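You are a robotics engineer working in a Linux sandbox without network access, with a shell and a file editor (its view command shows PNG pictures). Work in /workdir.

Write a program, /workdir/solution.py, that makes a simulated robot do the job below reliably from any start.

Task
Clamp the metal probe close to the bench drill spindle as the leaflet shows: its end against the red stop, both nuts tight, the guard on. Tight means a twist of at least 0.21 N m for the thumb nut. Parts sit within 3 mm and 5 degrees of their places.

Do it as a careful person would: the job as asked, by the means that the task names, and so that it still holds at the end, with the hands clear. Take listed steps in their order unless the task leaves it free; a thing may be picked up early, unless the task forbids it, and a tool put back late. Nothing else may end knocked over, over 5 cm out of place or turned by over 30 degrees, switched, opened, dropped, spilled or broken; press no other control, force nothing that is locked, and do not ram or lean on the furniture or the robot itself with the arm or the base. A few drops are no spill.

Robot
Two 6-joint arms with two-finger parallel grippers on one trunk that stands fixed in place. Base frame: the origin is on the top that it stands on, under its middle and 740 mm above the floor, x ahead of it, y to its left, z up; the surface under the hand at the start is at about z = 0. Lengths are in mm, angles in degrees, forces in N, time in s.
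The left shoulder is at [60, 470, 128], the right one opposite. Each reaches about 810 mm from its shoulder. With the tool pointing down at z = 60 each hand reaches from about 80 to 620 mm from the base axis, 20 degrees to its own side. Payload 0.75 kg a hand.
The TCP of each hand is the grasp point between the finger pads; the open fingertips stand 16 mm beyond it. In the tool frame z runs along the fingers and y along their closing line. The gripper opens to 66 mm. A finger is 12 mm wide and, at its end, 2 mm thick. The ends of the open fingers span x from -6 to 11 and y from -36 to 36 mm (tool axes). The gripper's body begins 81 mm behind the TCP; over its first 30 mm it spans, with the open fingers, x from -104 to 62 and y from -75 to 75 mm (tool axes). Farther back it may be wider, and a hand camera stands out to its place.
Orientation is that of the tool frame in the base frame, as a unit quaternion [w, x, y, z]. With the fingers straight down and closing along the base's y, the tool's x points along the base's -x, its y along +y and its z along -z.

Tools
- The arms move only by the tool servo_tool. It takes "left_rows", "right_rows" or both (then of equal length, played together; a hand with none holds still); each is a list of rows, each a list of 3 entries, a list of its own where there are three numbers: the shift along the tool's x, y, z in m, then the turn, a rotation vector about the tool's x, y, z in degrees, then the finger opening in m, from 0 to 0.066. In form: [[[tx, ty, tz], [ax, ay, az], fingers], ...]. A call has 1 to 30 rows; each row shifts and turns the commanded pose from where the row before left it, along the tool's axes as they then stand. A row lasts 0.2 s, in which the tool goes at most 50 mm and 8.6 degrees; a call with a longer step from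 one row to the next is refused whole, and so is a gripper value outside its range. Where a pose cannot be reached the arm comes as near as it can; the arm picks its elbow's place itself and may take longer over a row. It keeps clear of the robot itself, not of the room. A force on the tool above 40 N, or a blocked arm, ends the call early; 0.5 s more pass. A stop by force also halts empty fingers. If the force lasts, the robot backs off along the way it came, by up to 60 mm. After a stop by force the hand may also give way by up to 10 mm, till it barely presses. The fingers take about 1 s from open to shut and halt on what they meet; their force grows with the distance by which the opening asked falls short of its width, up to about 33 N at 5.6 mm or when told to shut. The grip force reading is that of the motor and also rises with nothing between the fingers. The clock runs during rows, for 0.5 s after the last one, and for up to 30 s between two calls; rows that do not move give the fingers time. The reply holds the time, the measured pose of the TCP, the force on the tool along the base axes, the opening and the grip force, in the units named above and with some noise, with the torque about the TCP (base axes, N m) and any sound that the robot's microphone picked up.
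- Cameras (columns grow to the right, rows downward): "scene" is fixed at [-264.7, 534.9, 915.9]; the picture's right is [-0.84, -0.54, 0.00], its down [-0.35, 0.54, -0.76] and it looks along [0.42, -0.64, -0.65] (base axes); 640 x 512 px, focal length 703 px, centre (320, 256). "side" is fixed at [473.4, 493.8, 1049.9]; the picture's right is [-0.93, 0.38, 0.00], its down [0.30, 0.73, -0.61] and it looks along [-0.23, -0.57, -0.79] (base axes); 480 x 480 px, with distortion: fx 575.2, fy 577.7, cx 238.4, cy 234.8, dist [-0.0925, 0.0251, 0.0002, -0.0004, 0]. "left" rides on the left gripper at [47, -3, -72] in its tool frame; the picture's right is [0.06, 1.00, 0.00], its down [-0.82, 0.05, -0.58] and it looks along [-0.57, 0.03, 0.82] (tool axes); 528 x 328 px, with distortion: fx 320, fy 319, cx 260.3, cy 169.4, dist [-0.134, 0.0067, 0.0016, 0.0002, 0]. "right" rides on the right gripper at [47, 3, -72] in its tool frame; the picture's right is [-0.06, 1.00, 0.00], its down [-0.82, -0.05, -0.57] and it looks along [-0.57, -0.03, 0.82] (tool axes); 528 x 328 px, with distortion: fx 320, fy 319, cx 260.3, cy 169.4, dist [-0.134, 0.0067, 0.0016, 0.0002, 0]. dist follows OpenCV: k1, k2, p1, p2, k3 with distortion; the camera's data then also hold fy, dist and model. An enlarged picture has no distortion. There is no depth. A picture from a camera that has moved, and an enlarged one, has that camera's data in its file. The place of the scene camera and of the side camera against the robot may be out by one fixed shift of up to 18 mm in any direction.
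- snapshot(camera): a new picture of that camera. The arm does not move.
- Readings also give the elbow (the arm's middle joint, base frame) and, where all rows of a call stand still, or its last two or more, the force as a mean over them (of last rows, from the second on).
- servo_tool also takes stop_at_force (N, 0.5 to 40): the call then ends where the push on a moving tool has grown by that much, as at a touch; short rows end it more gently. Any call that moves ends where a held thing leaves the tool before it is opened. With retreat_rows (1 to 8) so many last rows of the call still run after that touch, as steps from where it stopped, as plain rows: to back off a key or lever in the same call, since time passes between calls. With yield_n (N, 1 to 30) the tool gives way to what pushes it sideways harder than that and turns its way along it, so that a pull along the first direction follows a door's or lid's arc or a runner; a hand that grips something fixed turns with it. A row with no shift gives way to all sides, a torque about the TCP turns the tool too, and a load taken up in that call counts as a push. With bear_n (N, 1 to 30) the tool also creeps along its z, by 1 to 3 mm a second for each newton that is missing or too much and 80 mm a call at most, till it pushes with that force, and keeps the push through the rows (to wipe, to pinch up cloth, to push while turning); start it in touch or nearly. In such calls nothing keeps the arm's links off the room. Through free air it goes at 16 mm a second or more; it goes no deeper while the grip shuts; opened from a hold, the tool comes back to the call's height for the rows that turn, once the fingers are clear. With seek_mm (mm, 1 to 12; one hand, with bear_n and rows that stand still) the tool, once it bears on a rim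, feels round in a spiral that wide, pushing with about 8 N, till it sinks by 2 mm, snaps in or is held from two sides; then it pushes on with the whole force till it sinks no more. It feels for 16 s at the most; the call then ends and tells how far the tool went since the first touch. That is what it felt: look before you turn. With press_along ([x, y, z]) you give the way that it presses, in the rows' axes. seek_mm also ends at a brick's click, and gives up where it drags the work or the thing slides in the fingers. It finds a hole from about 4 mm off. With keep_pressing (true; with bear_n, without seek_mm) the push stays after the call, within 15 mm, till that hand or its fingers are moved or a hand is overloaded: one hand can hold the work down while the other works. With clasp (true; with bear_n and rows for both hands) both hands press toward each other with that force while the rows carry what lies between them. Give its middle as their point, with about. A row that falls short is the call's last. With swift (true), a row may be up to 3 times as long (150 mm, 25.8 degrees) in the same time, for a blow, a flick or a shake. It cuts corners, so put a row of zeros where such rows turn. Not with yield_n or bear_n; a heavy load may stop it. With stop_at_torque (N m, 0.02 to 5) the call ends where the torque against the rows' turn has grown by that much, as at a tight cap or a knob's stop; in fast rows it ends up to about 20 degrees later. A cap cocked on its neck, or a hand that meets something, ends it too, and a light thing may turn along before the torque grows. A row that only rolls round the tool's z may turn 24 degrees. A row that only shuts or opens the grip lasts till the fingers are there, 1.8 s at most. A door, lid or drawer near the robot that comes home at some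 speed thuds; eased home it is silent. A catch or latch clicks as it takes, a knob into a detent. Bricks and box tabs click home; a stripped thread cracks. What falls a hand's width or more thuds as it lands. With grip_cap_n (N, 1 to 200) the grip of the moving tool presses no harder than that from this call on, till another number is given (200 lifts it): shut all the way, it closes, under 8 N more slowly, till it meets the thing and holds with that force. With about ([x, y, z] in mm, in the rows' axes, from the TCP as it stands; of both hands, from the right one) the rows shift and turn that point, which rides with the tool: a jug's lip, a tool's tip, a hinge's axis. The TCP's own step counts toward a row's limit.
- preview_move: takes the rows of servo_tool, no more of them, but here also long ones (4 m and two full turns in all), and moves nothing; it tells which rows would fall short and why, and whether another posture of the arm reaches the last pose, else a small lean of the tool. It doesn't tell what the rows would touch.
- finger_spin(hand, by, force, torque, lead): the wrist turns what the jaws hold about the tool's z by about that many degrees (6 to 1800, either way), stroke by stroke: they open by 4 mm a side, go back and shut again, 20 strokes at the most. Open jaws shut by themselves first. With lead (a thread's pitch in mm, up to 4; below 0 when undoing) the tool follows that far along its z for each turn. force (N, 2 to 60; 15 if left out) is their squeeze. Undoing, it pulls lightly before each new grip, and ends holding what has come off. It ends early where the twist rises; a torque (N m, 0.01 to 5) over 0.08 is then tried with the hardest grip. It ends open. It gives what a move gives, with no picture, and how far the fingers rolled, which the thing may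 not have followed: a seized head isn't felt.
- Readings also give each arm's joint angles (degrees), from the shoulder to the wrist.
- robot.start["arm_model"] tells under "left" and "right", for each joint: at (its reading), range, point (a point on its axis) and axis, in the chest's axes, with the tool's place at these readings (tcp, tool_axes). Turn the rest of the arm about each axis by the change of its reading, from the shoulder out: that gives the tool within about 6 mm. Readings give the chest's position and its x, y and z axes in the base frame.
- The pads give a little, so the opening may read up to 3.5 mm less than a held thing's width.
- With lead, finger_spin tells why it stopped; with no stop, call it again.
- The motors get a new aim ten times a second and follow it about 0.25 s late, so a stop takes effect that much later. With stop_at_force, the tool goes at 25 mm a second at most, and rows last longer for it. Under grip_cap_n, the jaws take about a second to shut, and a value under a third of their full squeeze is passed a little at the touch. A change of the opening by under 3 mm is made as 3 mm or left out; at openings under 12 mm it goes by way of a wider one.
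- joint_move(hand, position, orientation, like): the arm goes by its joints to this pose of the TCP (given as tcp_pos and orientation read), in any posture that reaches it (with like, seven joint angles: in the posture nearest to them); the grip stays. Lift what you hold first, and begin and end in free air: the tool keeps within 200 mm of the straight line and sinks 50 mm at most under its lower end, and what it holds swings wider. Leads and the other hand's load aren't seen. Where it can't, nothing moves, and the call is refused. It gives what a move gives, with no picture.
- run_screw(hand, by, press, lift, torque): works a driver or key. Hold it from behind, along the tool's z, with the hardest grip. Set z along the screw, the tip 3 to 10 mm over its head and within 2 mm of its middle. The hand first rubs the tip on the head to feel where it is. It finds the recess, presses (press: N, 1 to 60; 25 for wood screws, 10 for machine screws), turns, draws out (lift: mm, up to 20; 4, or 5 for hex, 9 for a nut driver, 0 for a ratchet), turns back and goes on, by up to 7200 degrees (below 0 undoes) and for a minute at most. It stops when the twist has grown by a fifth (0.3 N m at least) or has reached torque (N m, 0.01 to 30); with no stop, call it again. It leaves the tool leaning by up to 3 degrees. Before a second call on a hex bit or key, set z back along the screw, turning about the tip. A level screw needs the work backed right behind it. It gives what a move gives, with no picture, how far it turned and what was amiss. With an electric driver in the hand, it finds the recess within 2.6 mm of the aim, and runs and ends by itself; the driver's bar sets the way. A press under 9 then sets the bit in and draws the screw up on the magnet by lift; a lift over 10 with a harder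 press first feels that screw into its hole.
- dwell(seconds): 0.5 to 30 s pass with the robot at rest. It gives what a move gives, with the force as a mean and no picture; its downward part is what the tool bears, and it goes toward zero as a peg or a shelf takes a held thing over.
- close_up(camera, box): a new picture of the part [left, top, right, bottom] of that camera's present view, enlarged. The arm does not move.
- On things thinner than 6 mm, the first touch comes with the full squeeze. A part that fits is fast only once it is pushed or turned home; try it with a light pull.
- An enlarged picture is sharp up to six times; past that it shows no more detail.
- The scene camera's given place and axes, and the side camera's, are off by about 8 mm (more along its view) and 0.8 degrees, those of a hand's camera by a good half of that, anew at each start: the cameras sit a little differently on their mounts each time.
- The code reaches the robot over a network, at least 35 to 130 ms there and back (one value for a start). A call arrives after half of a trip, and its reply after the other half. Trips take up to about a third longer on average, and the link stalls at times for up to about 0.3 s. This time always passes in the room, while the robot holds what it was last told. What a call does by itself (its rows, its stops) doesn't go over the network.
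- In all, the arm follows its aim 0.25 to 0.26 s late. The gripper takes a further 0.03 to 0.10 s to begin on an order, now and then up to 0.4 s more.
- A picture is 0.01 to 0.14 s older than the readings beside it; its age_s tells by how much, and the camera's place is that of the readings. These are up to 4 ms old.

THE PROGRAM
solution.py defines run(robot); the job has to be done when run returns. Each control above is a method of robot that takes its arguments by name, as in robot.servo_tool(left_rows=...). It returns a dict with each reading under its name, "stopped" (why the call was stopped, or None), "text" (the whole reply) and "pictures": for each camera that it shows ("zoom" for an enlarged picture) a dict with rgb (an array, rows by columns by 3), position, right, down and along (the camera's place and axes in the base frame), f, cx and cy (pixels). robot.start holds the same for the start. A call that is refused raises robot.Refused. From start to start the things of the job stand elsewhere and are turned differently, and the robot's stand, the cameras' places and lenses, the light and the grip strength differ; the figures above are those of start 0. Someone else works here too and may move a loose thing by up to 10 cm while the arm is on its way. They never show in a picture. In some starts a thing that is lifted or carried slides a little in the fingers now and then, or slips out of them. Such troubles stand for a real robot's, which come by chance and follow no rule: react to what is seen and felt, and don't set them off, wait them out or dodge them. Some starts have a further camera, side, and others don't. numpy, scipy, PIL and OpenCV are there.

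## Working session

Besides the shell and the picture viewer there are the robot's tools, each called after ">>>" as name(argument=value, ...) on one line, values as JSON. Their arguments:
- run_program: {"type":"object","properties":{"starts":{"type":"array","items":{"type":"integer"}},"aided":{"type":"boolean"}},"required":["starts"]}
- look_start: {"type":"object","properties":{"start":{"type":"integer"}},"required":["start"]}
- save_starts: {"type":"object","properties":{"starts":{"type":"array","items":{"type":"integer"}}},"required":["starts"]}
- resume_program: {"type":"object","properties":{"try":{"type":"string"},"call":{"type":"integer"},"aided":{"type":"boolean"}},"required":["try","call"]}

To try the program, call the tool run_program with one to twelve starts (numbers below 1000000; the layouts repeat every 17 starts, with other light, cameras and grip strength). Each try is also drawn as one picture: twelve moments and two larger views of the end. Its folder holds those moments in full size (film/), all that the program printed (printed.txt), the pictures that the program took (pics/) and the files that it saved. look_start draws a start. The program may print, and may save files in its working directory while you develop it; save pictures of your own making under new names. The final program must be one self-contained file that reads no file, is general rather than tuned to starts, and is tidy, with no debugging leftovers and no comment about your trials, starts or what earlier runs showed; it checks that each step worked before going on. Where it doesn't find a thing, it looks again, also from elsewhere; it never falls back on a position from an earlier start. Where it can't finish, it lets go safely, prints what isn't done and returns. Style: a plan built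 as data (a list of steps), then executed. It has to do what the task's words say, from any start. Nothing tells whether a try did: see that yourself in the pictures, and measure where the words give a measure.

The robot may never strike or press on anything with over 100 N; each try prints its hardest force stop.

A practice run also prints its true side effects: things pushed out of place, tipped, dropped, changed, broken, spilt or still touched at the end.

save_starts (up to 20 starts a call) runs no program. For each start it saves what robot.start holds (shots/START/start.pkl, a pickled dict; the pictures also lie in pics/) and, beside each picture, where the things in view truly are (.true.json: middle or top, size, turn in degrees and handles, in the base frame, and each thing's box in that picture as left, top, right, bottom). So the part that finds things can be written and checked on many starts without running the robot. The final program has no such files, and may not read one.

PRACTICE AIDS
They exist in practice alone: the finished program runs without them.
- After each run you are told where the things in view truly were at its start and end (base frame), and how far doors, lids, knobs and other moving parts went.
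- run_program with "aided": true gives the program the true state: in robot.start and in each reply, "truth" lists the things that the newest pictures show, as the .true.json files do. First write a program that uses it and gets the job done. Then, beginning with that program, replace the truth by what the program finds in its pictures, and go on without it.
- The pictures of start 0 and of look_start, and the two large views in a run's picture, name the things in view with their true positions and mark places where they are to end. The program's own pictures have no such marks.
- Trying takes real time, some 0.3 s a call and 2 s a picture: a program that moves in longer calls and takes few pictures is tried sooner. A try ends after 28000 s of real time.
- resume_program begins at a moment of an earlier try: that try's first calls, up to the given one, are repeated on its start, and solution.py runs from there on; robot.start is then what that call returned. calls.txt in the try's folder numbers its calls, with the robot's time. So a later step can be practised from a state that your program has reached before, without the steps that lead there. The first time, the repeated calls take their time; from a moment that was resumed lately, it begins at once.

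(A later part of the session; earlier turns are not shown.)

```bash
cd /workdir; cat src/85_choose.py src/60_room.py src/35_kinds.py dev/hooks.py
```

```text
# --------------------------------------------------------------------------- choosing grasps

STANDOFF = 55.0  # from where the hand looks at a part before it takes it
HOVER = 25.0  # how high over its pin a part arrives


class Grasp(NamedTuple):
    """A way to hold a part: the tool's pose in the part's frame, and how far askew the hand comes."""
    tool: np.ndarray
    pinch: Pinch
    lean: float
    cost: float
    swivel: float = 0.0
    roll: float = 0.0

    @property
    def opening(self):
        return FULL_OPENING if self.swivel or self.roll else min(self.pinch.width + 14, FULL_OPENING)

    @property
    def square(self):
        return self._replace(swivel=0.0, roll=0.0)

    def sides(self, kind, pose):
        """The poses of the tool, pointing down more than sideways, with the part at this pose."""
        tools = [alike @ self.tool for alike in kind.alike(pose)]
        return [spun(turned(tool, TIP, self.roll * np.cross(EZ, tool[:3, 1])), TIP, self.swivel)
                for tool in tools if tool[2, 2] < -0.62 and abs(tool[2, 1]) < 0.15]


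@functools.lru_cache(None)
def grasps(kind):
    """All ways to hold a kind; the lean is toward the side without the camera, from upright."""
    out = []
    for rank, pinch in enumerate(kind.pinches):
        up = kind.rests[0][2, :3]
        up = up if abs(up @ pinch.closing) < 0.5 else np.roll(up, 1)
        for side, lean in itertools.product((1,) if kind.round else (1, -1), range(-180, 180, 5)):
            upright = frame(np.c_[np.cross(side * pinch.closing, up), side * pinch.closing, up], pinch.point)
            tool = upright @ turn(y=lean) @ DOWN @ shift(*pinch.depth * EZ - TIP)
            out.append(Grasp(tool, pinch, lean, 6.0 * rank))
    return out


class Chooser:
    """Works out how the hand can take a part and put it down, with room to spare."""

    def __init__(self, bench):
        self.bench, self.arm, self.room = bench, bench.arm, bench.room

    def space(self, grasp, part=None):
        return Space(self.arm.chain, self.room.points(self.arm.held, part), 0.0, grasp.opening)

    def near_foot(self, tool):
        foot = self.room.fixed['foot']
        return gap(BODY_PLANES + finger_planes(34), tool, carry(foot.pose, foot.points)) < 22

    def best_side(self, part, pose, grasp, rises=(40,)):
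        """The ease and the tool's pose on the best side of a part at this pose."""
        best = (-np.inf, None)
        tools = sorted(grasp.sides(part.kind, pose), key=lambda tool: -self.arm.chain.slack(tool))
        space = self.space(grasp, part) if tools else None
        for tool in tools:
            ease = space.ease([tool, back(tool, 20), back(tool, STANDOFF), *(raised(tool, rise) for rise in rises)])
            if ease > max(best[0], 0) and self.near_foot(tool) and not self.arm.may_reach(tool):
                continue
            best = max(best, (ease, tool), key=lambda option: option[0])
            if ease >= Space.AMPLE:
                break
        return best

    def place_side(self, step, part, grasp):
        rise = step.rise + HOVER
        return self.best_side(part, self.bench.plate @ step.goal, grasp, (rise / 2, rise))

    def endings(self, step, part):
        """The grasps with which a step can be carried out, each with its ease and its cost, the best first."""
        options = [(self.place_side(step, part, grasp)[0], grasp.cost + abs(grasp.lean - step.lean) / 10, grasp)
                   for grasp in grasps(step.kind)]
        return sorted((option for option in options if option[0] >= 0), key=lambda option: option[1] - option[0])

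    def direct(self, endings, part, pose):
        """The merit of the best of these grasps for a part at this pose, the grasp, and the tool's pose."""
        best = (-np.inf, None, None)
        for place_ease, cost, grasp in endings:
            if place_ease - cost > best[0]:
                ease, tool = self.best_side(part, pose, grasp)
                if ease >= 0 and min(ease, place_ease) - cost > best[0]:
                    best = (min(ease, place_ease) - cost, grasp, tool)
        return best

    def holds(self, part):
        """Ways to take a part up as it lies, each with its merit and the tool's pose; askew only where need be."""
        out = []
        for rolls, swivels in (((0,), (0,)), ((0,), (-1, -0.5, 0.5, 1)), ((-1, -0.7, 0.7, 1), (-1, -0.5, 0, 0.5, 1))):
            for grasp in grasps(part.kind) if max([hold[0] for hold in out], default=0) < 3 else []:
                askew = {(a * grasp.pinch.swivel, b * grasp.pinch.roll) for a in swivels for b in rolls
                         if (grasp.pinch.swivel or not a) and (grasp.pinch.roll or not b)}
                for swivel, roll in askew:
                    hold = grasp._replace(swivel=swivel, roll=roll)
                    ease, tool = self.best_side(part, part.pose, hold)
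                    if ease >= 0:
                        awkward = (abs(swivel) + abs(roll)) / 6 + angle_between(-tool[:3, 2], EZ) / 15
                        out.append((ease - grasp.cost - awkward, hold, tool))
        return out

    def detour(self, endings, parts):
        """A part, a grasp, the tool's pose, and a pose on the bench from where the part is easier to take."""
        holds = sorted(((*hold, part) for part in parts for hold in self.holds(part)), key=lambda hold: -hold[0])
        spots = {part: self.bench.spots(part) for part in parts}

        @functools.lru_cache(None)
        def stations(part, number, least):
            rest = part.kind.rests[number]
            yaws = (0,) if part.kind.round and abs(rest[2, 2]) > 0.9 else sorted(range(-180, 180, 30), key=abs)
            poses = (shift(*spot) @ turn(z=yaw) @ rest @ shift(*-part.kind.middle) for spot in spots[part] for yaw in yaws)
            poses = (raised(pose, -carry(pose, part.kind.shape.points)[:, 2].min()) for pose in poses)
            good = (pose for pose in poses if self.direct(endings[:12], part, pose)[0] >= least)
            return list(itertools.islice(good, 30))

        for least in (4, -4, -np.inf):
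            for _, grasp, tool, part in holds:
                straight = grasp.square
                for number, rest in enumerate(part.kind.rests):
                    for pose in stations(part, number, least) if straight.sides(part.kind, rest) else []:
                        if self.best_side(part, pose, straight)[0] >= 4:
                            return part, grasp, tool, pose
        return None


# --------------------------------------------------------------------------- keeping clear


def gap(bodies, pose, points):
    """How far the points keep from the bodies at this pose, at the least."""
    local = np.c_[carry(inv(pose), points), np.ones(len(points))].T
    return min((planes @ local).max(axis=0).min(initial=np.inf) for planes in bodies)


BODY_PLANES = [hull(points) for points in HAND_BODY]
BODY_CORNERS = np.vstack(HAND_BODY)
FOREARM_PLANES = {joint: [hull(points) for points in bodies] for joint, bodies in FOREARM.items()}


@functools.lru_cache(None)
def finger_planes(opening):
    return [hull(points) for points in finger_points(opening)]


class Solid:
    """Something that is in the way of the hand and of its camera."""

    def __init__(self, points, bodies, pose):
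        self.points, self.bodies, self.pose = points, bodies, pose

    @classmethod
    def of(cls, bodies, pose=np.eye(4), step=10.0):
        return cls(np.vstack([cloud(points, step) for points in bodies]), [hull(points) for points in bodies], pose)


class Part(Solid):
    def __init__(self, kind, pose, merit=0.0, seen_from=None):
        super().__init__(kind.cloud, kind.shape.bodies, pose)
        self.kind, self.merit, self.seen_from, self.mounted = kind, merit, seen_from, False

    @property
    def middle(self):
        return carry(self.pose, self.kind.middle)


class Room:
    """The fixed things by name and the parts, as far as they are known. No hand goes below the floor."""

    def __init__(self):
        self.fixed, self.parts = {}, []
        self.floor = TALLEST

    def solids(self, without):
        return [solid for solid in [*self.fixed.values(), *self.parts] if solid not in without]

    def points(self, *without):
        return np.vstack([carry(solid.pose, solid.points) for solid in self.solids(without)])

    def bodies(self, *without):
        return [body for solid in self.solids(without) for body in moved(solid.bodies, solid.pose)]


class Space:
    """The room that an arm has, with its fingers so far open and a load of points in them."""

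    AMPLE = 12.0
    ARM_DOUBT = 3.0  # the forearm's place is known less well than the hand's

    def __init__(self, chain, points, floor, opening, load=None):
        self.chain, self.points, self.floor = chain, points, floor
        ends = [*finger_points(round(opening)), *([] if load is None else [load])]
        self.end_planes = [hull(points) for points in ends]
        self.end_corners = np.vstack(ends)

    def gaps(self, pose):
        """The slack of the joints, and the room round the arm's body and round its fingers and load."""
        slack = self.chain.slack(pose)
        if slack < 0:
            return np.array([slack, 0.0, 0.0])
        links = self.chain.links(self.chain.joints(pose))
        beside = self.points[np.abs(carry(inv(links[2]), self.points)[:, 1:]).max(axis=1) < 80]
        forearm = min(gap(planes, links[joint], beside) for joint, planes in FOREARM_PLANES.items()) - self.ARM_DOUBT
        near = self.points[np.linalg.norm(self.points - carry(pose, (0, 0, -80)), axis=1) < 200]
        body = min(gap(BODY_PLANES, pose, near), forearm, carry(pose, BODY_CORNERS)[:, 2].min() - self.floor)
        ends = min(gap(self.end_planes, pose, near), carry(pose, self.end_corners)[:, 2].min() - self.floor)
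        return np.array([slack, body, ends])

    def ease(self, poses):
        """How easily the arm works at all these poses: not at all below 0, with no worry at AMPLE."""
        worst = self.AMPLE
        for pose in poses:
            slack, body, ends = self.gaps(pose)
            worst = min(worst, 1.5 * (slack - 3), body - 6, 12 * (ends - 0.5))
            if worst < 0:
                break
        return worst

    def route(self, start, goal, clearance):
        """Joint angles from start to goal between which straight moves of the joints are free, or None."""
        def room(q):
            return self.gaps(self.chain.links(q)[-1])

        wanted = np.array([3.0, clearance, clearance])
        at_ends = [np.minimum(room(q) - 1.5, wanted) for q in (start, goal)]

        def free(q):
            needs = [least + REACHES.dot(np.abs(q - end)) / 12 for least, end in zip(at_ends, (start, goal))]
            return np.all(room(q) >= np.min([wanted, *needs], axis=0))

        def passable(a, b):
            shares = np.linspace(0, 1, int(REACHES @ np.abs(b - a) / 15) + 3)[1:-1]
            return all(free(a + share * (b - a)) for share in sorted(shares, key=lambda s: abs(s - 0.5)))

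        random = np.random.default_rng(0)
        nodes, known = [start, goal], {}
        ends = [self.chain.links(q)[-1] for q in nodes]
        ways_out = [self.chain.joints(shift(z=rise) @ end @ shift(z=-retreat))
                    for end in ends for rise, retreat in itertools.product((0, 50, 120), (0, 40, 100)) if rise + retreat]
        for spread in (0, 8, 15, 25, 35, 45):
            tried = start + random.random((6 * spread, 1)) * (goal - start) + random.normal(0, spread, (6 * spread, 6))
            nodes += [q for q in tried if np.all(room(q) >= wanted)][:25]
            nodes += [q for q in ways_out if spread == 8 and q is not None and free(q)]
            costs = np.linalg.norm((np.array(nodes)[:, None] - nodes) * REACHES, axis=2) + 20
            while True:
                for (i, j), ok in known.items():
                    costs[i, j] = costs[j, i] = costs[i, j] * ok
                before = dijkstra(costs, indices=1, return_predecessors=True)[1]
                if before[0] < 0:
                    break
                way = [0]
                while way[-1] != 1:
                    way.append(before[way[-1]])
                for leg in zip(way, way[1:]):
                    if leg not in known:
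                        known[leg] = passable(nodes[leg[0]], nodes[leg[1]])
                    if not known[leg]:
                        break
                else:
                    return [nodes[k] for k in way]
        return None


REACHES = np.array([7.0, 7.0, 6.0, 2.5, 3.5, 1.8])  # about how many mm the hand goes for a degree of each joint


class Pinch(NamedTuple):
    """Where fingers can close on a part, along which way, on what width, and how far their tips go beyond.

    Fingers that come askew, swivelled about the upright or rolled sideways so far, square the part up as they close.
    """
    point: tuple
    closing: np.ndarray
    width: float
    depth: float = 0.0
    swivel: float = 0.0
    roll: float = 0.0


class Kind:
    """A kind of part: its looks, the ways in which it can lie, and the ways to hold it.

    The first rest is the way it comes, and the first pinch is the best.
    """

    def __init__(self, name, count, shape, colour, rests, symmetries, pinches, painted=None, level=0.0):
        self.name, self.count, self.shape, self.colour, self.level = name, count, shape, colour, level
        self.symmetries, self.pinches = symmetries, pinches
        self.round = len(symmetries) > 2
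        self.painted = shape.points if painted is None else painted
        self.rests = [shift(z=-carry(rest, shape.points)[:, 2].min()) @ rest for rest in rests]
        self.middle = (shape.points.min(axis=0) + shape.points.max(axis=0)) / 2
        self.cloud = cloud(shape.points, 4.0)

    def alike(self, pose):
        """The poses in which a part looks and serves the same as in this one."""
        return [pose @ symmetry for symmetry in self.symmetries]


UPRIGHT, OVERTURNED, ON_SIDE = np.eye(4), turn(x=180), turn(x=90)
LIKE_A_BRICK = [UPRIGHT, turn(y=90), turn(y=-90), OVERTURNED, ON_SIDE, turn(x=-90)]
ROUND = [turn(z=angle) for angle in range(0, 360, 15)]

CRADLE = Kind('cradle', 2, cradle_shape(), 'black', LIKE_A_BRICK, [UPRIGHT],
              [Pinch((-3, 0, 12), EY, 28, 5, 30), Pinch((-3, 0, 12), EZ, 24, 5, 30)])
STRAP = Kind('strap', 2, strap_shape(), 'grey', LIKE_A_BRICK, [UPRIGHT],
             [Pinch((-3, 0, 5), EY, 20, 0, 36), Pinch((-2.4, 0, 5), EX, 60.4), Pinch((-3, 0, 5), EZ, 9.5, 3, 30)])
COLLAR = Kind('collar', 2, collar_shape(), 'black', [UPRIGHT, ON_SIDE], ROUND, [Pinch((0, 0, 5), EY, 19)])
NUT = Kind('thumb nut', 2, nut_shape(), 'yellow', [UPRIGHT, ON_SIDE, OVERTURNED], ROUND,
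           [Pinch((0, 0, 13), EY, 29.6, 4)])
STOP = Kind('end stop', 1, stop_shape(), 'red', [UPRIGHT, ON_SIDE, OVERTURNED], ROUND, [Pinch((0, 0, 20), EY, 22, 5)])
GUARD = Kind('guard', 1, guard_shape(), 'yellow', [UPRIGHT, turn(y=98)], [UPRIGHT, turn(z=180)],
             [Pinch((0, 0, 7), EY, 62, 2), Pinch((0, 0, 40), EX, 2.6, 8, 44), Pinch((0, 0, 48), EX, 2.6, 6, 44, 34)],
             painted=corners((-8, -31, 0), (8, 31, 13.6)))
PROBE = Kind('probe', 1, probe_shape(), 'grey', [ON_SIDE], [UPRIGHT, turn(y=180)],
             [Pinch((0, 0, 14), EX, 3.5, 9), Pinch((0, 0, 14), EX, 3.5, 0.8)], level=24.5)
KINDS = [CRADLE, STRAP, COLLAR, NUT, STOP, GUARD, PROBE]


import pickle, time, copy
np.set_printoptions(precision=2, suppress=True, linewidth=220)
DEV = {'dumps': [], 'last': '', 'states': {}, 'calls': 0, 'state': None, 'until': 99, 't0': time.time()}
def log(*a):
    DEV['last'] = ' '.join(str(x) for x in a)[:60]
    print(*a)
class Counted:
    def __init__(self, robot):
        self._r = robot
        self.start = DEV['state']['start'] if DEV['state'] else robot.start
        self.Refused = robot.Refused
    def __getattr__(self, name):
        f = getattr(self._r, name)
        def g(*a, **k):
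            DEV['calls'] += 1
            r = f(*a, **k)
            if isinstance(r, dict) and r.get('truth'): DEV['truth'] = r['truth']
            return r
        return g
def dump(view, tool, arm):
    room = arm.room
    pic = {k: v for k, v in view.picture.items()}
    pic['rgb'] = cv2.imencode('.jpg', np.asarray(pic['rgb'], np.uint8)[..., ::-1], [cv2.IMWRITE_JPEG_QUALITY, 97, cv2.IMWRITE_JPEG_SAMPLING_FACTOR, cv2.IMWRITE_JPEG_SAMPLING_FACTOR_444])[1]
    DEV['dumps'].append(dict(pic=pic, pose=view.pose, tool=tool, width=arm.width, tag=DEV['last'], clock=arm.reply['clock'],
        plate=arm.calibration.plate, held=arm.held and arm.held.kind.name, in_hand=arm.in_hand, mount=arm.calibration.mount,
        fixed={k: v.pose for k, v in room.fixed.items()},
        parts=[(p.kind.name, p.pose, p.mounted, p is arm.held) for p in room.parts]))
    print('      #%d' % (len(DEV['dumps']) - 1), end=' ')
def truth(arm, name):
    t = DEV.get('truth') or []
    return [{k: v for k, v in x.items() if k not in ('name', 'size', 'box', 'foot_top_z')} for x in t if isinstance(x, dict) and x.get('name') == name and x['centre'][2] > 30] or str(t)[:300]
def wanted_steps(robot):
    return range(11)
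def light(reply):
    out = {k: v for k, v in reply.items() if k != 'pictures'}
    out['pictures'] = {c: {k: v for k, v in p.items() if k != 'rgb'} for c, p in (reply.get('pictures') or {}).items()}
    return out
def save_state(bench, key):
    arm, room = bench.arm, bench.room
    DEV['states'][key] = copy.deepcopy(dict(calls=DEV['calls'], start=light(bench.arm.robot.start), key=key,
        arm={k: getattr(arm, k) for k in ('aim', 'opening', 'goal', 'sag', 'drag', 'in_hand', 'home')}, reply=light(arm.reply),
        values=arm.calibration.values, sights=arm.calibration.sights, floor=room.floor,
        fixed={k: (v.points.astype(np.float32), v.bodies, v.pose) for k, v in room.fixed.items()},
        parts=[(KINDS.index(p.kind), p.pose, p.merit, p.mounted, p is arm.held) for p in room.parts]))
    print('\n===== state', key, 'call', DEV['calls'], 'clock', arm.reply['clock'], 'real', round(time.time() - DEV['t0']), 'cpu', round(time.process_time()))
def load_state(bench):
    s = DEV['state']
    if not s:
        return None
    arm, room = bench.arm, bench.room
    for k, v in s['arm'].items(): setattr(arm, k, v)
    arm.reply = s['reply']; DEV['calls'] = s['calls']
    arm.calibration.values, arm.calibration.sights, room.floor = s['values'], s['sights'], s['floor']
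    room.fixed = {k: Solid(*v) for k, v in s['fixed'].items()}
    for k, pose, merit, mounted, held in s['parts']:
        p = Part(KINDS[k], pose, merit); p.mounted = mounted; room.parts.append(p)
        if held: arm.held = p
    return s['key']
def save_dumps():
    pickle.dump(DEV['dumps'], open('dumps.pkl', 'wb'))
    pickle.dump(DEV['states'], open('states.pkl', 'wb'))
    print('\n' + ' ' * 3000)
_run = run
def run(robot):
    try:
        _run(Counted(robot))
    except Exception:
        import traceback; print(traceback.format_exc())
    finally:
        save_dumps()
```

```bash
cd /workdir; cat src/10_geom.py src/30_models.py src/45_find.py
```

```text
import functools
import itertools
from typing import Callable, NamedTuple

import cv2
import numpy as np
from scipy import ndimage
from scipy.sparse.csgraph import dijkstra
from scipy.spatial import ConvexHull, cKDTree
from scipy.spatial.transform import Rotation

# --------------------------------------------------------------------------- geometry
# Lengths are in mm, angles in degrees, poses are 4 x 4 matrices.

EX, EY, EZ = np.eye(3)


def unit(v):
    v = np.asarray(v, float)
    return v / np.maximum(np.linalg.norm(v, axis=-1, keepdims=True), 1e-12)


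def shift(x=0.0, y=0.0, z=0.0):
    pose = np.eye(4)
    pose[:3, 3] = x, y, z
    return pose


def turn(x=0.0, y=0.0, z=0.0):
    """The pose that turns by this rotation vector."""
    pose = np.eye(4)
    pose[:3, :3] = cv2.Rodrigues(np.radians([float(x), float(y), float(z)]))[0]
    return pose


def twist(v):
    """The pose of six numbers: a shift and a rotation vector."""
    return shift(*v[:3]) @ turn(*v[3:])


def untwist(pose):
    return np.r_[pose[:3, 3], Rotation.from_matrix(pose[:3, :3]).as_rotvec(degrees=True)]


def inv(pose):
    out = np.eye(4)
    out[:3, :3] = pose[:3, :3].T
    out[:3, 3] = -pose[:3, :3].T @ pose[:3, 3]
    return out


def raised(pose, height):
    return shift(z=height) @ pose


def back(pose, distance):
    return pose @ shift(z=-distance)


def carry(pose, points):
    return np.asarray(points, float) @ pose[:3, :3].T + pose[:3, 3]


def turned(pose, point, rotation):
    """The pose turned about one of its points by a rotation vector."""
    centre = carry(pose, point)
    return shift(*centre) @ turn(*rotation) @ shift(*-centre) @ pose


def spun(pose, point, angle):
    return turned(pose, point, angle * EZ)


def nearest(poses, pose):
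    return min(poses, key=lambda other: np.abs(other - pose).sum())


def frame(axes, origin):
    """The pose with these axes (columns), made exactly square."""
    u, _, vt = np.linalg.svd(np.asarray(axes, float))
    pose = shift(*origin)
    pose[:3, :3] = u @ vt
    return pose


def heading(pose):
    return float(np.degrees(np.arctan2(pose[1, 0] - pose[0, 1], pose[0, 0] + pose[1, 1])))


def angle_between(a, b):
    return float(np.degrees(np.arccos(np.clip(unit(a) @ unit(b), -1, 1))))


def tilt(pose):
    return angle_between(pose[:3, 2], EZ)


def wrap(angle, period=360.0):
    return (angle + period / 2) % period - period / 2


def align(a, b):
    """The smallest turn that takes the direction a to the direction b."""
    return turn(*unit(np.cross(a, b)) * angle_between(a, b))


def between(a, b, share):
    """The pose so far along the straight way from a to b."""
    return a @ twist(untwist(inv(a) @ b) * share)


# --------------------------------------------------------------------------- the kit and the hand
# The plate's frame lies in the middle of its top, with y toward the drill and x toward the column.
# A part's frame lies on its underside, in the axis of the hole that finds its pin first.

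PLATE_HALF = np.array([65.0, 138.0])
PLATE_HEIGHT = 16.0
STUD_X, STUD_YS, STUD_HEIGHT = -16.0, (18.0, -68.0), 62.0
THREAD_HEIGHT, PITCH = 52.0, 1.25  # above its thread a stud is plain
GUIDE_X, GUIDE_HEIGHT = -39.0, 44.0
PROBE_X, PROBE_HEIGHT, PROBE_HALF, PROBE_RADIUS = 3.0, 23.2, 90.0, 1.75
STOP_Y, STOP_RADIUS, STOP_PIN_HEIGHT = -109.4, 11.0, 22.0
GUARD_X, GUARD_Y, GUARD_PIN_HEIGHT = -41.0, 96.0, 12.0
SPINDLE, COLUMN = (3.0, 96.0), (47.0, 96.0)
SCREWS = ((54.0, -118.0), (-54.0, -118.0), (-54.0, 111.0))

TALLEST = 270.0  # nothing on the bench reaches higher

# Upright cylinders as (x, y, radius, foot, top).
DRILL = [(*SPINDLE, 10, 19, 29), (*SPINDLE, 9, 29, 88), (*SPINDLE, 23.5, 88, 215), (*SPINDLE, 28.5, 125, 163),
         (*COLUMN, 16, 0, 12), (*COLUMN, 11.5, 0, 200), (*COLUMN, 24, 125, 163), (25, 96, 24, 125, 163),
         (20, 96, 22, 215, 238), (62, 100, 22, 170, 238)]
PINS = ([(STUD_X, y, 3.8, 0, STUD_HEIGHT) for y in STUD_YS] + [(GUIDE_X, y, 3.0, 0, GUIDE_HEIGHT) for y in STUD_YS]
        + [(PROBE_X, STOP_Y, 4.0, 0, STOP_PIN_HEIGHT)]
        + [(GUARD_X, GUARD_Y + y, 2.5, 0, GUARD_PIN_HEIGHT) for y in (-22, 22)])


def cylinder(x, y, radius, foot, top):
    return np.vstack([[x, y, z] + radius * ring(12) for z in (foot, top)])


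def plate_shape():
    shape = Shape(1.2)
    for axis, side in itertools.product((0, 1), (-1, 1)):
        out, along = side * np.eye(3)[axis], np.eye(3)[1 - axis] * PLATE_HALF[1 - axis]
        middle = out * (PLATE_HALF[axis] - 0.2)
        shape.line(middle - along - 0.4 * out, middle + along - 0.4 * out, EZ, EZ + out, False, 1.5, 3.0)
        shape.line(middle - along - 0.4 * EZ, middle + along - 0.4 * EZ, out, EZ + out, True, 1.0, 3.0)
    shape.body(corners((*-PLATE_HALF, -PLATE_HEIGHT), (*PLATE_HALF, 0)))
    for x, y, radius, _, top in PINS:
        cone = 2.3 if top == STUD_HEIGHT else 1.2
        shape.lathe((x, y), [(radius, 0), (radius, top - cone), (radius - 1.15, top)], (1, 2), 0.25)
    for screw in SCREWS:
        shape.lathe(screw, [(3.85, 0), (3.85, 2.5), (3.35, 3)], weight=2.0)
    shape.lathe(COLUMN, [(15.9, 0), (15.9, 11), (15, 12)], weight=0.5)
    shape.lathe(SPINDLE, [(10, 19.2), (10, 28.3)], weight=0.5)
    for body in DRILL[1:4] + DRILL[5:8]:
        shape.body(cylinder(*body))
    return shape


def cradle_shape():
    shape = Shape(1.5)
    profile = [(-35, 0), (33, 0), (33, 24), (22.5, 24), (19, 20.5), (15.5, 24), (-35, 24)]
    sides = list(zip(profile, profile[1:] + profile[:1]))
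    normals = [(b[1] - a[1], 0, a[0] - b[0]) for a, b in sides]
    for k, (a, b) in enumerate(sides):
        for y in (-14, 14):
            shape.line((a[0], y, a[1]), (b[0], y, b[1]), normals[k], y * EY)
        shape.line((a[0], -14, a[1]), (a[0], 14, a[1]), normals[k], normals[k - 1])
    for z, up in ((24, 1), (0, -1)):
        shape.hole((0, 0, z), 4.25, up=up).hole((-23, 0, z), 3.35, up=up)
    for low, high in ((-35, 15.5), (22.5, 33)):
        shape.body(corners((low, -14, 0), (high, 14, 24)))
    return shape.body(corners((-35, -14, 0), (33, 14, 20.5)))


def strap_shape():
    shape = Shape(1.3).box((-32.6, -10, 0), (27.8, 10, 9.5))
    for z, up in ((9.5, 1), (0, -1)):
        shape.hole((0, 0, z), 4.2, up=up).hole((-23, 0, z), 3.3, up=up)
    return shape


def collar_shape():
    shape = Shape(0.8).lathe((0, 0), [(8.9, 0), (9.5, 0.6), (9.5, 8.4), (8.9, 9)], (0, 1, 2, 3))
    return shape.hole((0, 0, 9), 4.5, 1.0).hole((0, 0, 0), 4.5, 1.0, -1)


def nut_shape():
    shape = Shape(1.0).lathe((0, 0), [(9, 0), (9, 7)], (0,))
    shape.lathe((0, 0), [(14, 7), (14.8, 7.8), (14.8, 18.2), (14, 19)], (0, 3))
    return shape.hole((0, 0, 19), 4.1).hole((0, 0, 0), 4.1, up=-1)


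def stop_shape():
    return Shape(1.0).lathe((0, 0), [(11, 0), (11, 34.5), (9.5, 36)], (0, 1, 2)).hole((0, 0, 0), 4.2, up=-1)


def guard_shape():
    shape = Shape(1.3).box((-1.3, -30.5, 21), (1.3, 30.5, 58), crease=False)
    shape.bodies.clear()  # the pane is clear
    shape.box((-8, -31, 0), (8, 31, 13.6)).body(corners((-3.4, -16, 13), (3.4, 16, 19)))
    return shape.hole((0, -22, 13.6), 2.7, 0.3).hole((0, 22, 13.6), 2.7, 0.3)


def probe_shape():
    """The probe lies along its own z."""
    return Shape(2.5).lathe((0, 0), [(PROBE_RADIUS, -PROBE_HALF), (PROBE_RADIUS, PROBE_HALF)], (0, 1), 1.0)


PLATE = plate_shape()

TIP = np.array([3.3, 0.0, 17.2])  # the middle of the fingertips, in the tool's frame
FULL_OPENING = 66.0
FINGER = np.array([(-1.7, -0.1, 17.2), (8.3, -0.1, 17.2), (-1.7, 2, 17.2), (8.3, 2, 17.2), (-24, 6, -45), (21, 6, -45),
                   (-24, 16, -45), (21, 30, -45), (-24, 6, -72), (21, 6, -72), (-24, 30, -72), (21, 30, -72)])
HAND_BODY = [
    np.array([(x, y, z) for z in (-97, -76) for x, y in ((-22, -75), (-22, 75), (18, -75), (18, 75), (30, -20), (30, 20))]),
    corners((30, -12, -88), (62, 12, -64)),  # the hand camera
    np.array([(x, y, z) for y in (-22, 22) for x, z in ((-60, -82), (-104, -100), (-94, -132), (-20, -125), (-20, -95))]),
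    corners((-42, -26, -225), (24, 26, -97))]  # the wrist

FOREARM = {2: [corners((-25, -48, -24), (70, 48, 24)), corners((70, -21, -16), (200, 21, 16))],  # by joint frame
           3: [corners((198, -23, -23), (265, 45, 23)), corners((265, -25, -23), (323, 25, 23))]}


def finger_points(opening):
    return [(FINGER + [0, opening / 2, 0]) * [1, side, 1] for side in (-1, 1)]


def finger_shape(opening):
    shape = Shape(1.0)
    toward_camera = (1, 0, -1)
    for side in (-1, 1):
        for a, b in (((8.3, -0.16, 17.3), (-1.65, -0.16, 17.3)), ((8.3, 1.5, 17.3), (14.15, 14.5, -12)),
                     ((-1.65, -0.16, 17.3), (-15.95, 3.85, -22))):
            a, b = ((np.array(p) + [0, opening / 2, 0]) * [1, side, 1] for p in (a, b))
            shape.line(a, b, toward_camera, toward_camera)
    return shape


# --------------------------------------------------------------------------- finding things

BENCH = np.array([(-20.0, -620.0), (560.0, 230.0)])  # the corners of the part of the bench that is searched
LYING = [4, 4, 1, 1, 1, 8]  # the doubt in the pose of a thing that lies on the bench, in the bench's axes


def in_axes(doubt, axes):
    """The spread that this doubt along and about other axes has in a thing's own; axes: its pose in those."""
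    both = np.kron(np.eye(2), axes[:3, :3])
    return both.T @ np.diag(np.square(doubt)) @ both


def best_fit(shape, views, guesses, doubt, reach, blockers=()):
    fits = [fit_shape(shape, views, guess, in_axes(doubt, guess), reach, blockers) for guess in guesses]
    return max(fits, key=lambda fit: fit.score * fit.support)


def match_outline(signs, inside, rim):
    """The best score (up to 2) and place of a patch that is of the colour inside and not on its rim."""
    kernel = (inside / max(inside.sum(), 1) - rim / max(rim.sum(), 1)).astype(np.float32)
    scores = cv2.filter2D(signs, -1, kernel, borderType=cv2.BORDER_CONSTANT)
    row, column = np.unravel_index(scores.argmax(), scores.shape)
    return float(scores[row, column]), row, column


def find_plate(view):
    """The plate's fit in a view, with no idea of where it stands."""
    step = 4.0
    xs, ys = (np.arange(low, high, step) for low, high in BENCH.T)
    points = np.stack([*np.meshgrid(xs, ys, indexing='ij'), np.full((len(xs), len(ys)), PLATE_HEIGHT)], axis=-1)
    columns, rows = np.clip(view.project(points).round().astype(int), 0, view.size - 1).transpose(2, 0, 1)
    seen = view.shows(points.reshape(-1, 3)).reshape(rows.shape)
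    signs = (seen * np.where(view.colours['grey'][rows, columns], 1, -1)).astype(np.float32)
    patch = np.stack(np.meshgrid(*[np.arange(-180, 181, step)] * 2, indexing='ij'), axis=-1)
    found = []
    for yaw in range(-90, 90, 3):
        out = (np.abs(patch @ turn(z=yaw)[:2, :2]) - PLATE_HALF).max(axis=-1)
        found.append((*match_outline(signs, out < 0, (out > 0) & (out < 20)), yaw))
    _, i, j, yaw = max(found)
    guesses = [shift(xs[i], ys[j], PLATE_HEIGHT) @ turn(z=yaw + flip) for flip in (0, 180)]
    return max((best_fit(PLATE, [view], guesses, [25, 25, 20, 5, 5, 6], reach) for reach in (12, 6)),
               key=lambda fit: fit.support)


def open_pixels(view, blockers):
    """The mask of the pixels that show the searched part of the bench."""
    points = view.ground(view.grid(4), 1.0)
    free = np.all((points[..., :2] > BENCH[0]) & (points[..., :2] < BENCH[1]), axis=-1)
    free &= ~hidden(points.reshape(-1, 3), view.eye, [*view.blockers, *blockers], 1.0).reshape(free.shape)
    return cv2.resize(free.astype(np.uint8), tuple(view.size), interpolation=cv2.INTER_NEAREST) > 0


def silhouette(view, kind, pose):
    """The outline of a part's coloured body, in pixels."""
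    return cv2.convexHull(view.project(carry(pose, kind.painted)).astype(np.float32))[:, 0]


def poses_for_blob(view, kind, signs, box, centre, level):
    """The poses in which a part of this kind would best fill a blob: score, pose, whether it is the usual."""
    left, top, width, height = box
    out = []
    for number, rest in enumerate(kind.rests):
        rest = shift(z=max(level, kind.level)) @ rest
        middle = carry(rest, kind.painted).mean(axis=0)
        place = view.ground(centre, middle[2])
        spans = np.sort(np.ptp(carry(rest, kind.painted), axis=0)[:2])
        turns = [0] if kind.round and abs(rest[2, 2]) > 0.9 else np.arange(0, 180, min(12, 70 * spans[0] / spans[1]))
        found = []
        for yaw in turns:
            pose = shift(*place) @ turn(z=yaw) @ shift(*-middle) @ rest
            outline = silhouette(view, kind, pose) - centre
            if not 0.25 < width * height / max(np.prod(np.ptp(outline, axis=0)), 1) < 12:
                continue
            half = int(np.abs(outline).max()) + 5
            inside = np.zeros((2 * half + 1,) * 2, np.uint8)
            cv2.fillConvexPoly(inside, np.int32((outline + half) * 16), 1, shift=4)
            inside = cv2.erode(inside, np.ones((2, 2), np.uint8)) if inside.sum() > 150 * 9 else inside
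            rim = cv2.dilate(inside, np.ones((7, 7), np.uint8)) - inside
            x, y = max(left - 8, 0), max(top - 8, 0)
            score, row, column = match_outline(signs[y:top + height + 8, x:left + width + 8], inside, rim)
            found.append((score, shift(*view.ground((x + column, y + row), middle[2]) - place) @ pose))
        if found:
            out.append((*max(found, key=lambda item: item[0]), number == 0))
    return out


def find_parts(view, kinds, blockers, level=0.0):
    """All that look like parts of these kinds, lying on this level, as (merit, kind, pose)."""
    free = open_pixels(view, blockers)
    out = []
    for kind in kinds:
        mask = view.colours[kind.colour] & free
        signs = (free * np.where(mask, 1, -1)).astype(np.float32)
        _, _, boxes, centres = cv2.connectedComponentsWithStats(
            cv2.morphologyEx(mask.astype(np.uint8), cv2.MORPH_CLOSE, np.ones((3, 3), np.uint8)))
        for box, centre in zip(boxes[1:], centres[1:]):
            matches = poses_for_blob(view, kind, signs, box[:4], centre, level) if box[4] > 40 else []
            top = max([match[0] for match in matches], default=0.0)
            options = []
            for likeness, guess, usual in matches:
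                if likeness > max(1.15, top - 0.2):
                    flips = (0,) if kind.round and abs(guess[2, 2]) > 0.9 else (0, 180)
                    fit = best_fit(kind.shape, [view], [spun(guess, kind.middle, a) for a in flips], LYING, 3.0, blockers)
                    options.append((likeness * fit.score * (1.15 if usual else 1.0), kind, fit.pose))
            out += sorted(options, key=lambda option: -option[0])[:1]
    return sorted(out, key=lambda option: -option[0])


def probe_slide(views, pose):
    """How far along its axis the probe lies from this pose, told by its ends before a warm ground; or None."""
    steps, slides = np.arange(-30, 30, 0.2), []
    across = np.r_[-5, np.arange(-2, 2.1, 0.5), 5][:, None] * unit(np.cross(EZ, pose[:3, 2]))
    before = np.repeat([0, 1 / 15], [16, 15])
    for view, side in itertools.product(views, (-1, 1)):
        ridge = carry(pose, side * (PROBE_HALF + steps)[:, None] * EZ) + PROBE_RADIUS * EZ
        cool = view.coolness.sample(view.project(ridge[:, None] + across))[..., 0]
        rod, flanks = cool[:, 1:-1].max(axis=1), cool[:, [0, -1]].max(axis=1)
        fall = ndimage.convolve1d(rod, before - before[::-1])
        fall *= view.shows(ridge) & (ndimage.convolve1d(rod - flanks, before) > 30)
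        if fall.max() > 35:
            slides.append(side * steps[fall.argmax()])
    return np.median(slides) if slides else None


def fit_probe(views, guesses, doubt, blockers=()):
    fit = max((best_fit(PROBE.shape, some, guesses, doubt, 3.0, blockers)
               for some in (views, [view.coolness for view in views])), key=lambda fit: fit.score)
    fit.pose = fit.pose @ shift(z=probe_slide(views, fit.pose) or 0.0)
    return fit


def find_leaflet(views, blockers, behind):
    """The pose of the middle of the leaflet's foot, which stands behind this x; or None."""
    feet = []
    for view in views:
        pixels = view.grid(4)
        points = view.ground(pixels, 0.0)
        mask = view.colours['grey'][2::4, 2::4] & (points[..., 0] > behind) & (points[..., 1] < BENCH[1, 1] - 200)
        mask &= ~hidden(points.reshape(-1, 3), view.eye, [*view.blockers, *blockers], 6.0).reshape(mask.shape)
        _, labels, boxes, _ = cv2.connectedComponentsWithStats(
            cv2.morphologyEx(mask.astype(np.uint8), cv2.MORPH_OPEN, np.ones((5, 5), np.uint8)))
        feet += [points[labels == k] for k in range(1, len(boxes)) if boxes[k, 4] > 500]
    if not feet:
        return None
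    feet = np.vstack(feet)
    near = feet[feet[:, 0] < np.percentile(feet[:, 0], 0.5) + 60]
    middle = near.mean(axis=0)
    depth, yaw = max((np.percentile((near - middle) @ turn(z=yaw)[:3, 0], 1), yaw) for yaw in range(-15, 16))
    return shift(*middle) @ turn(z=yaw) @ shift(depth - 4)
```

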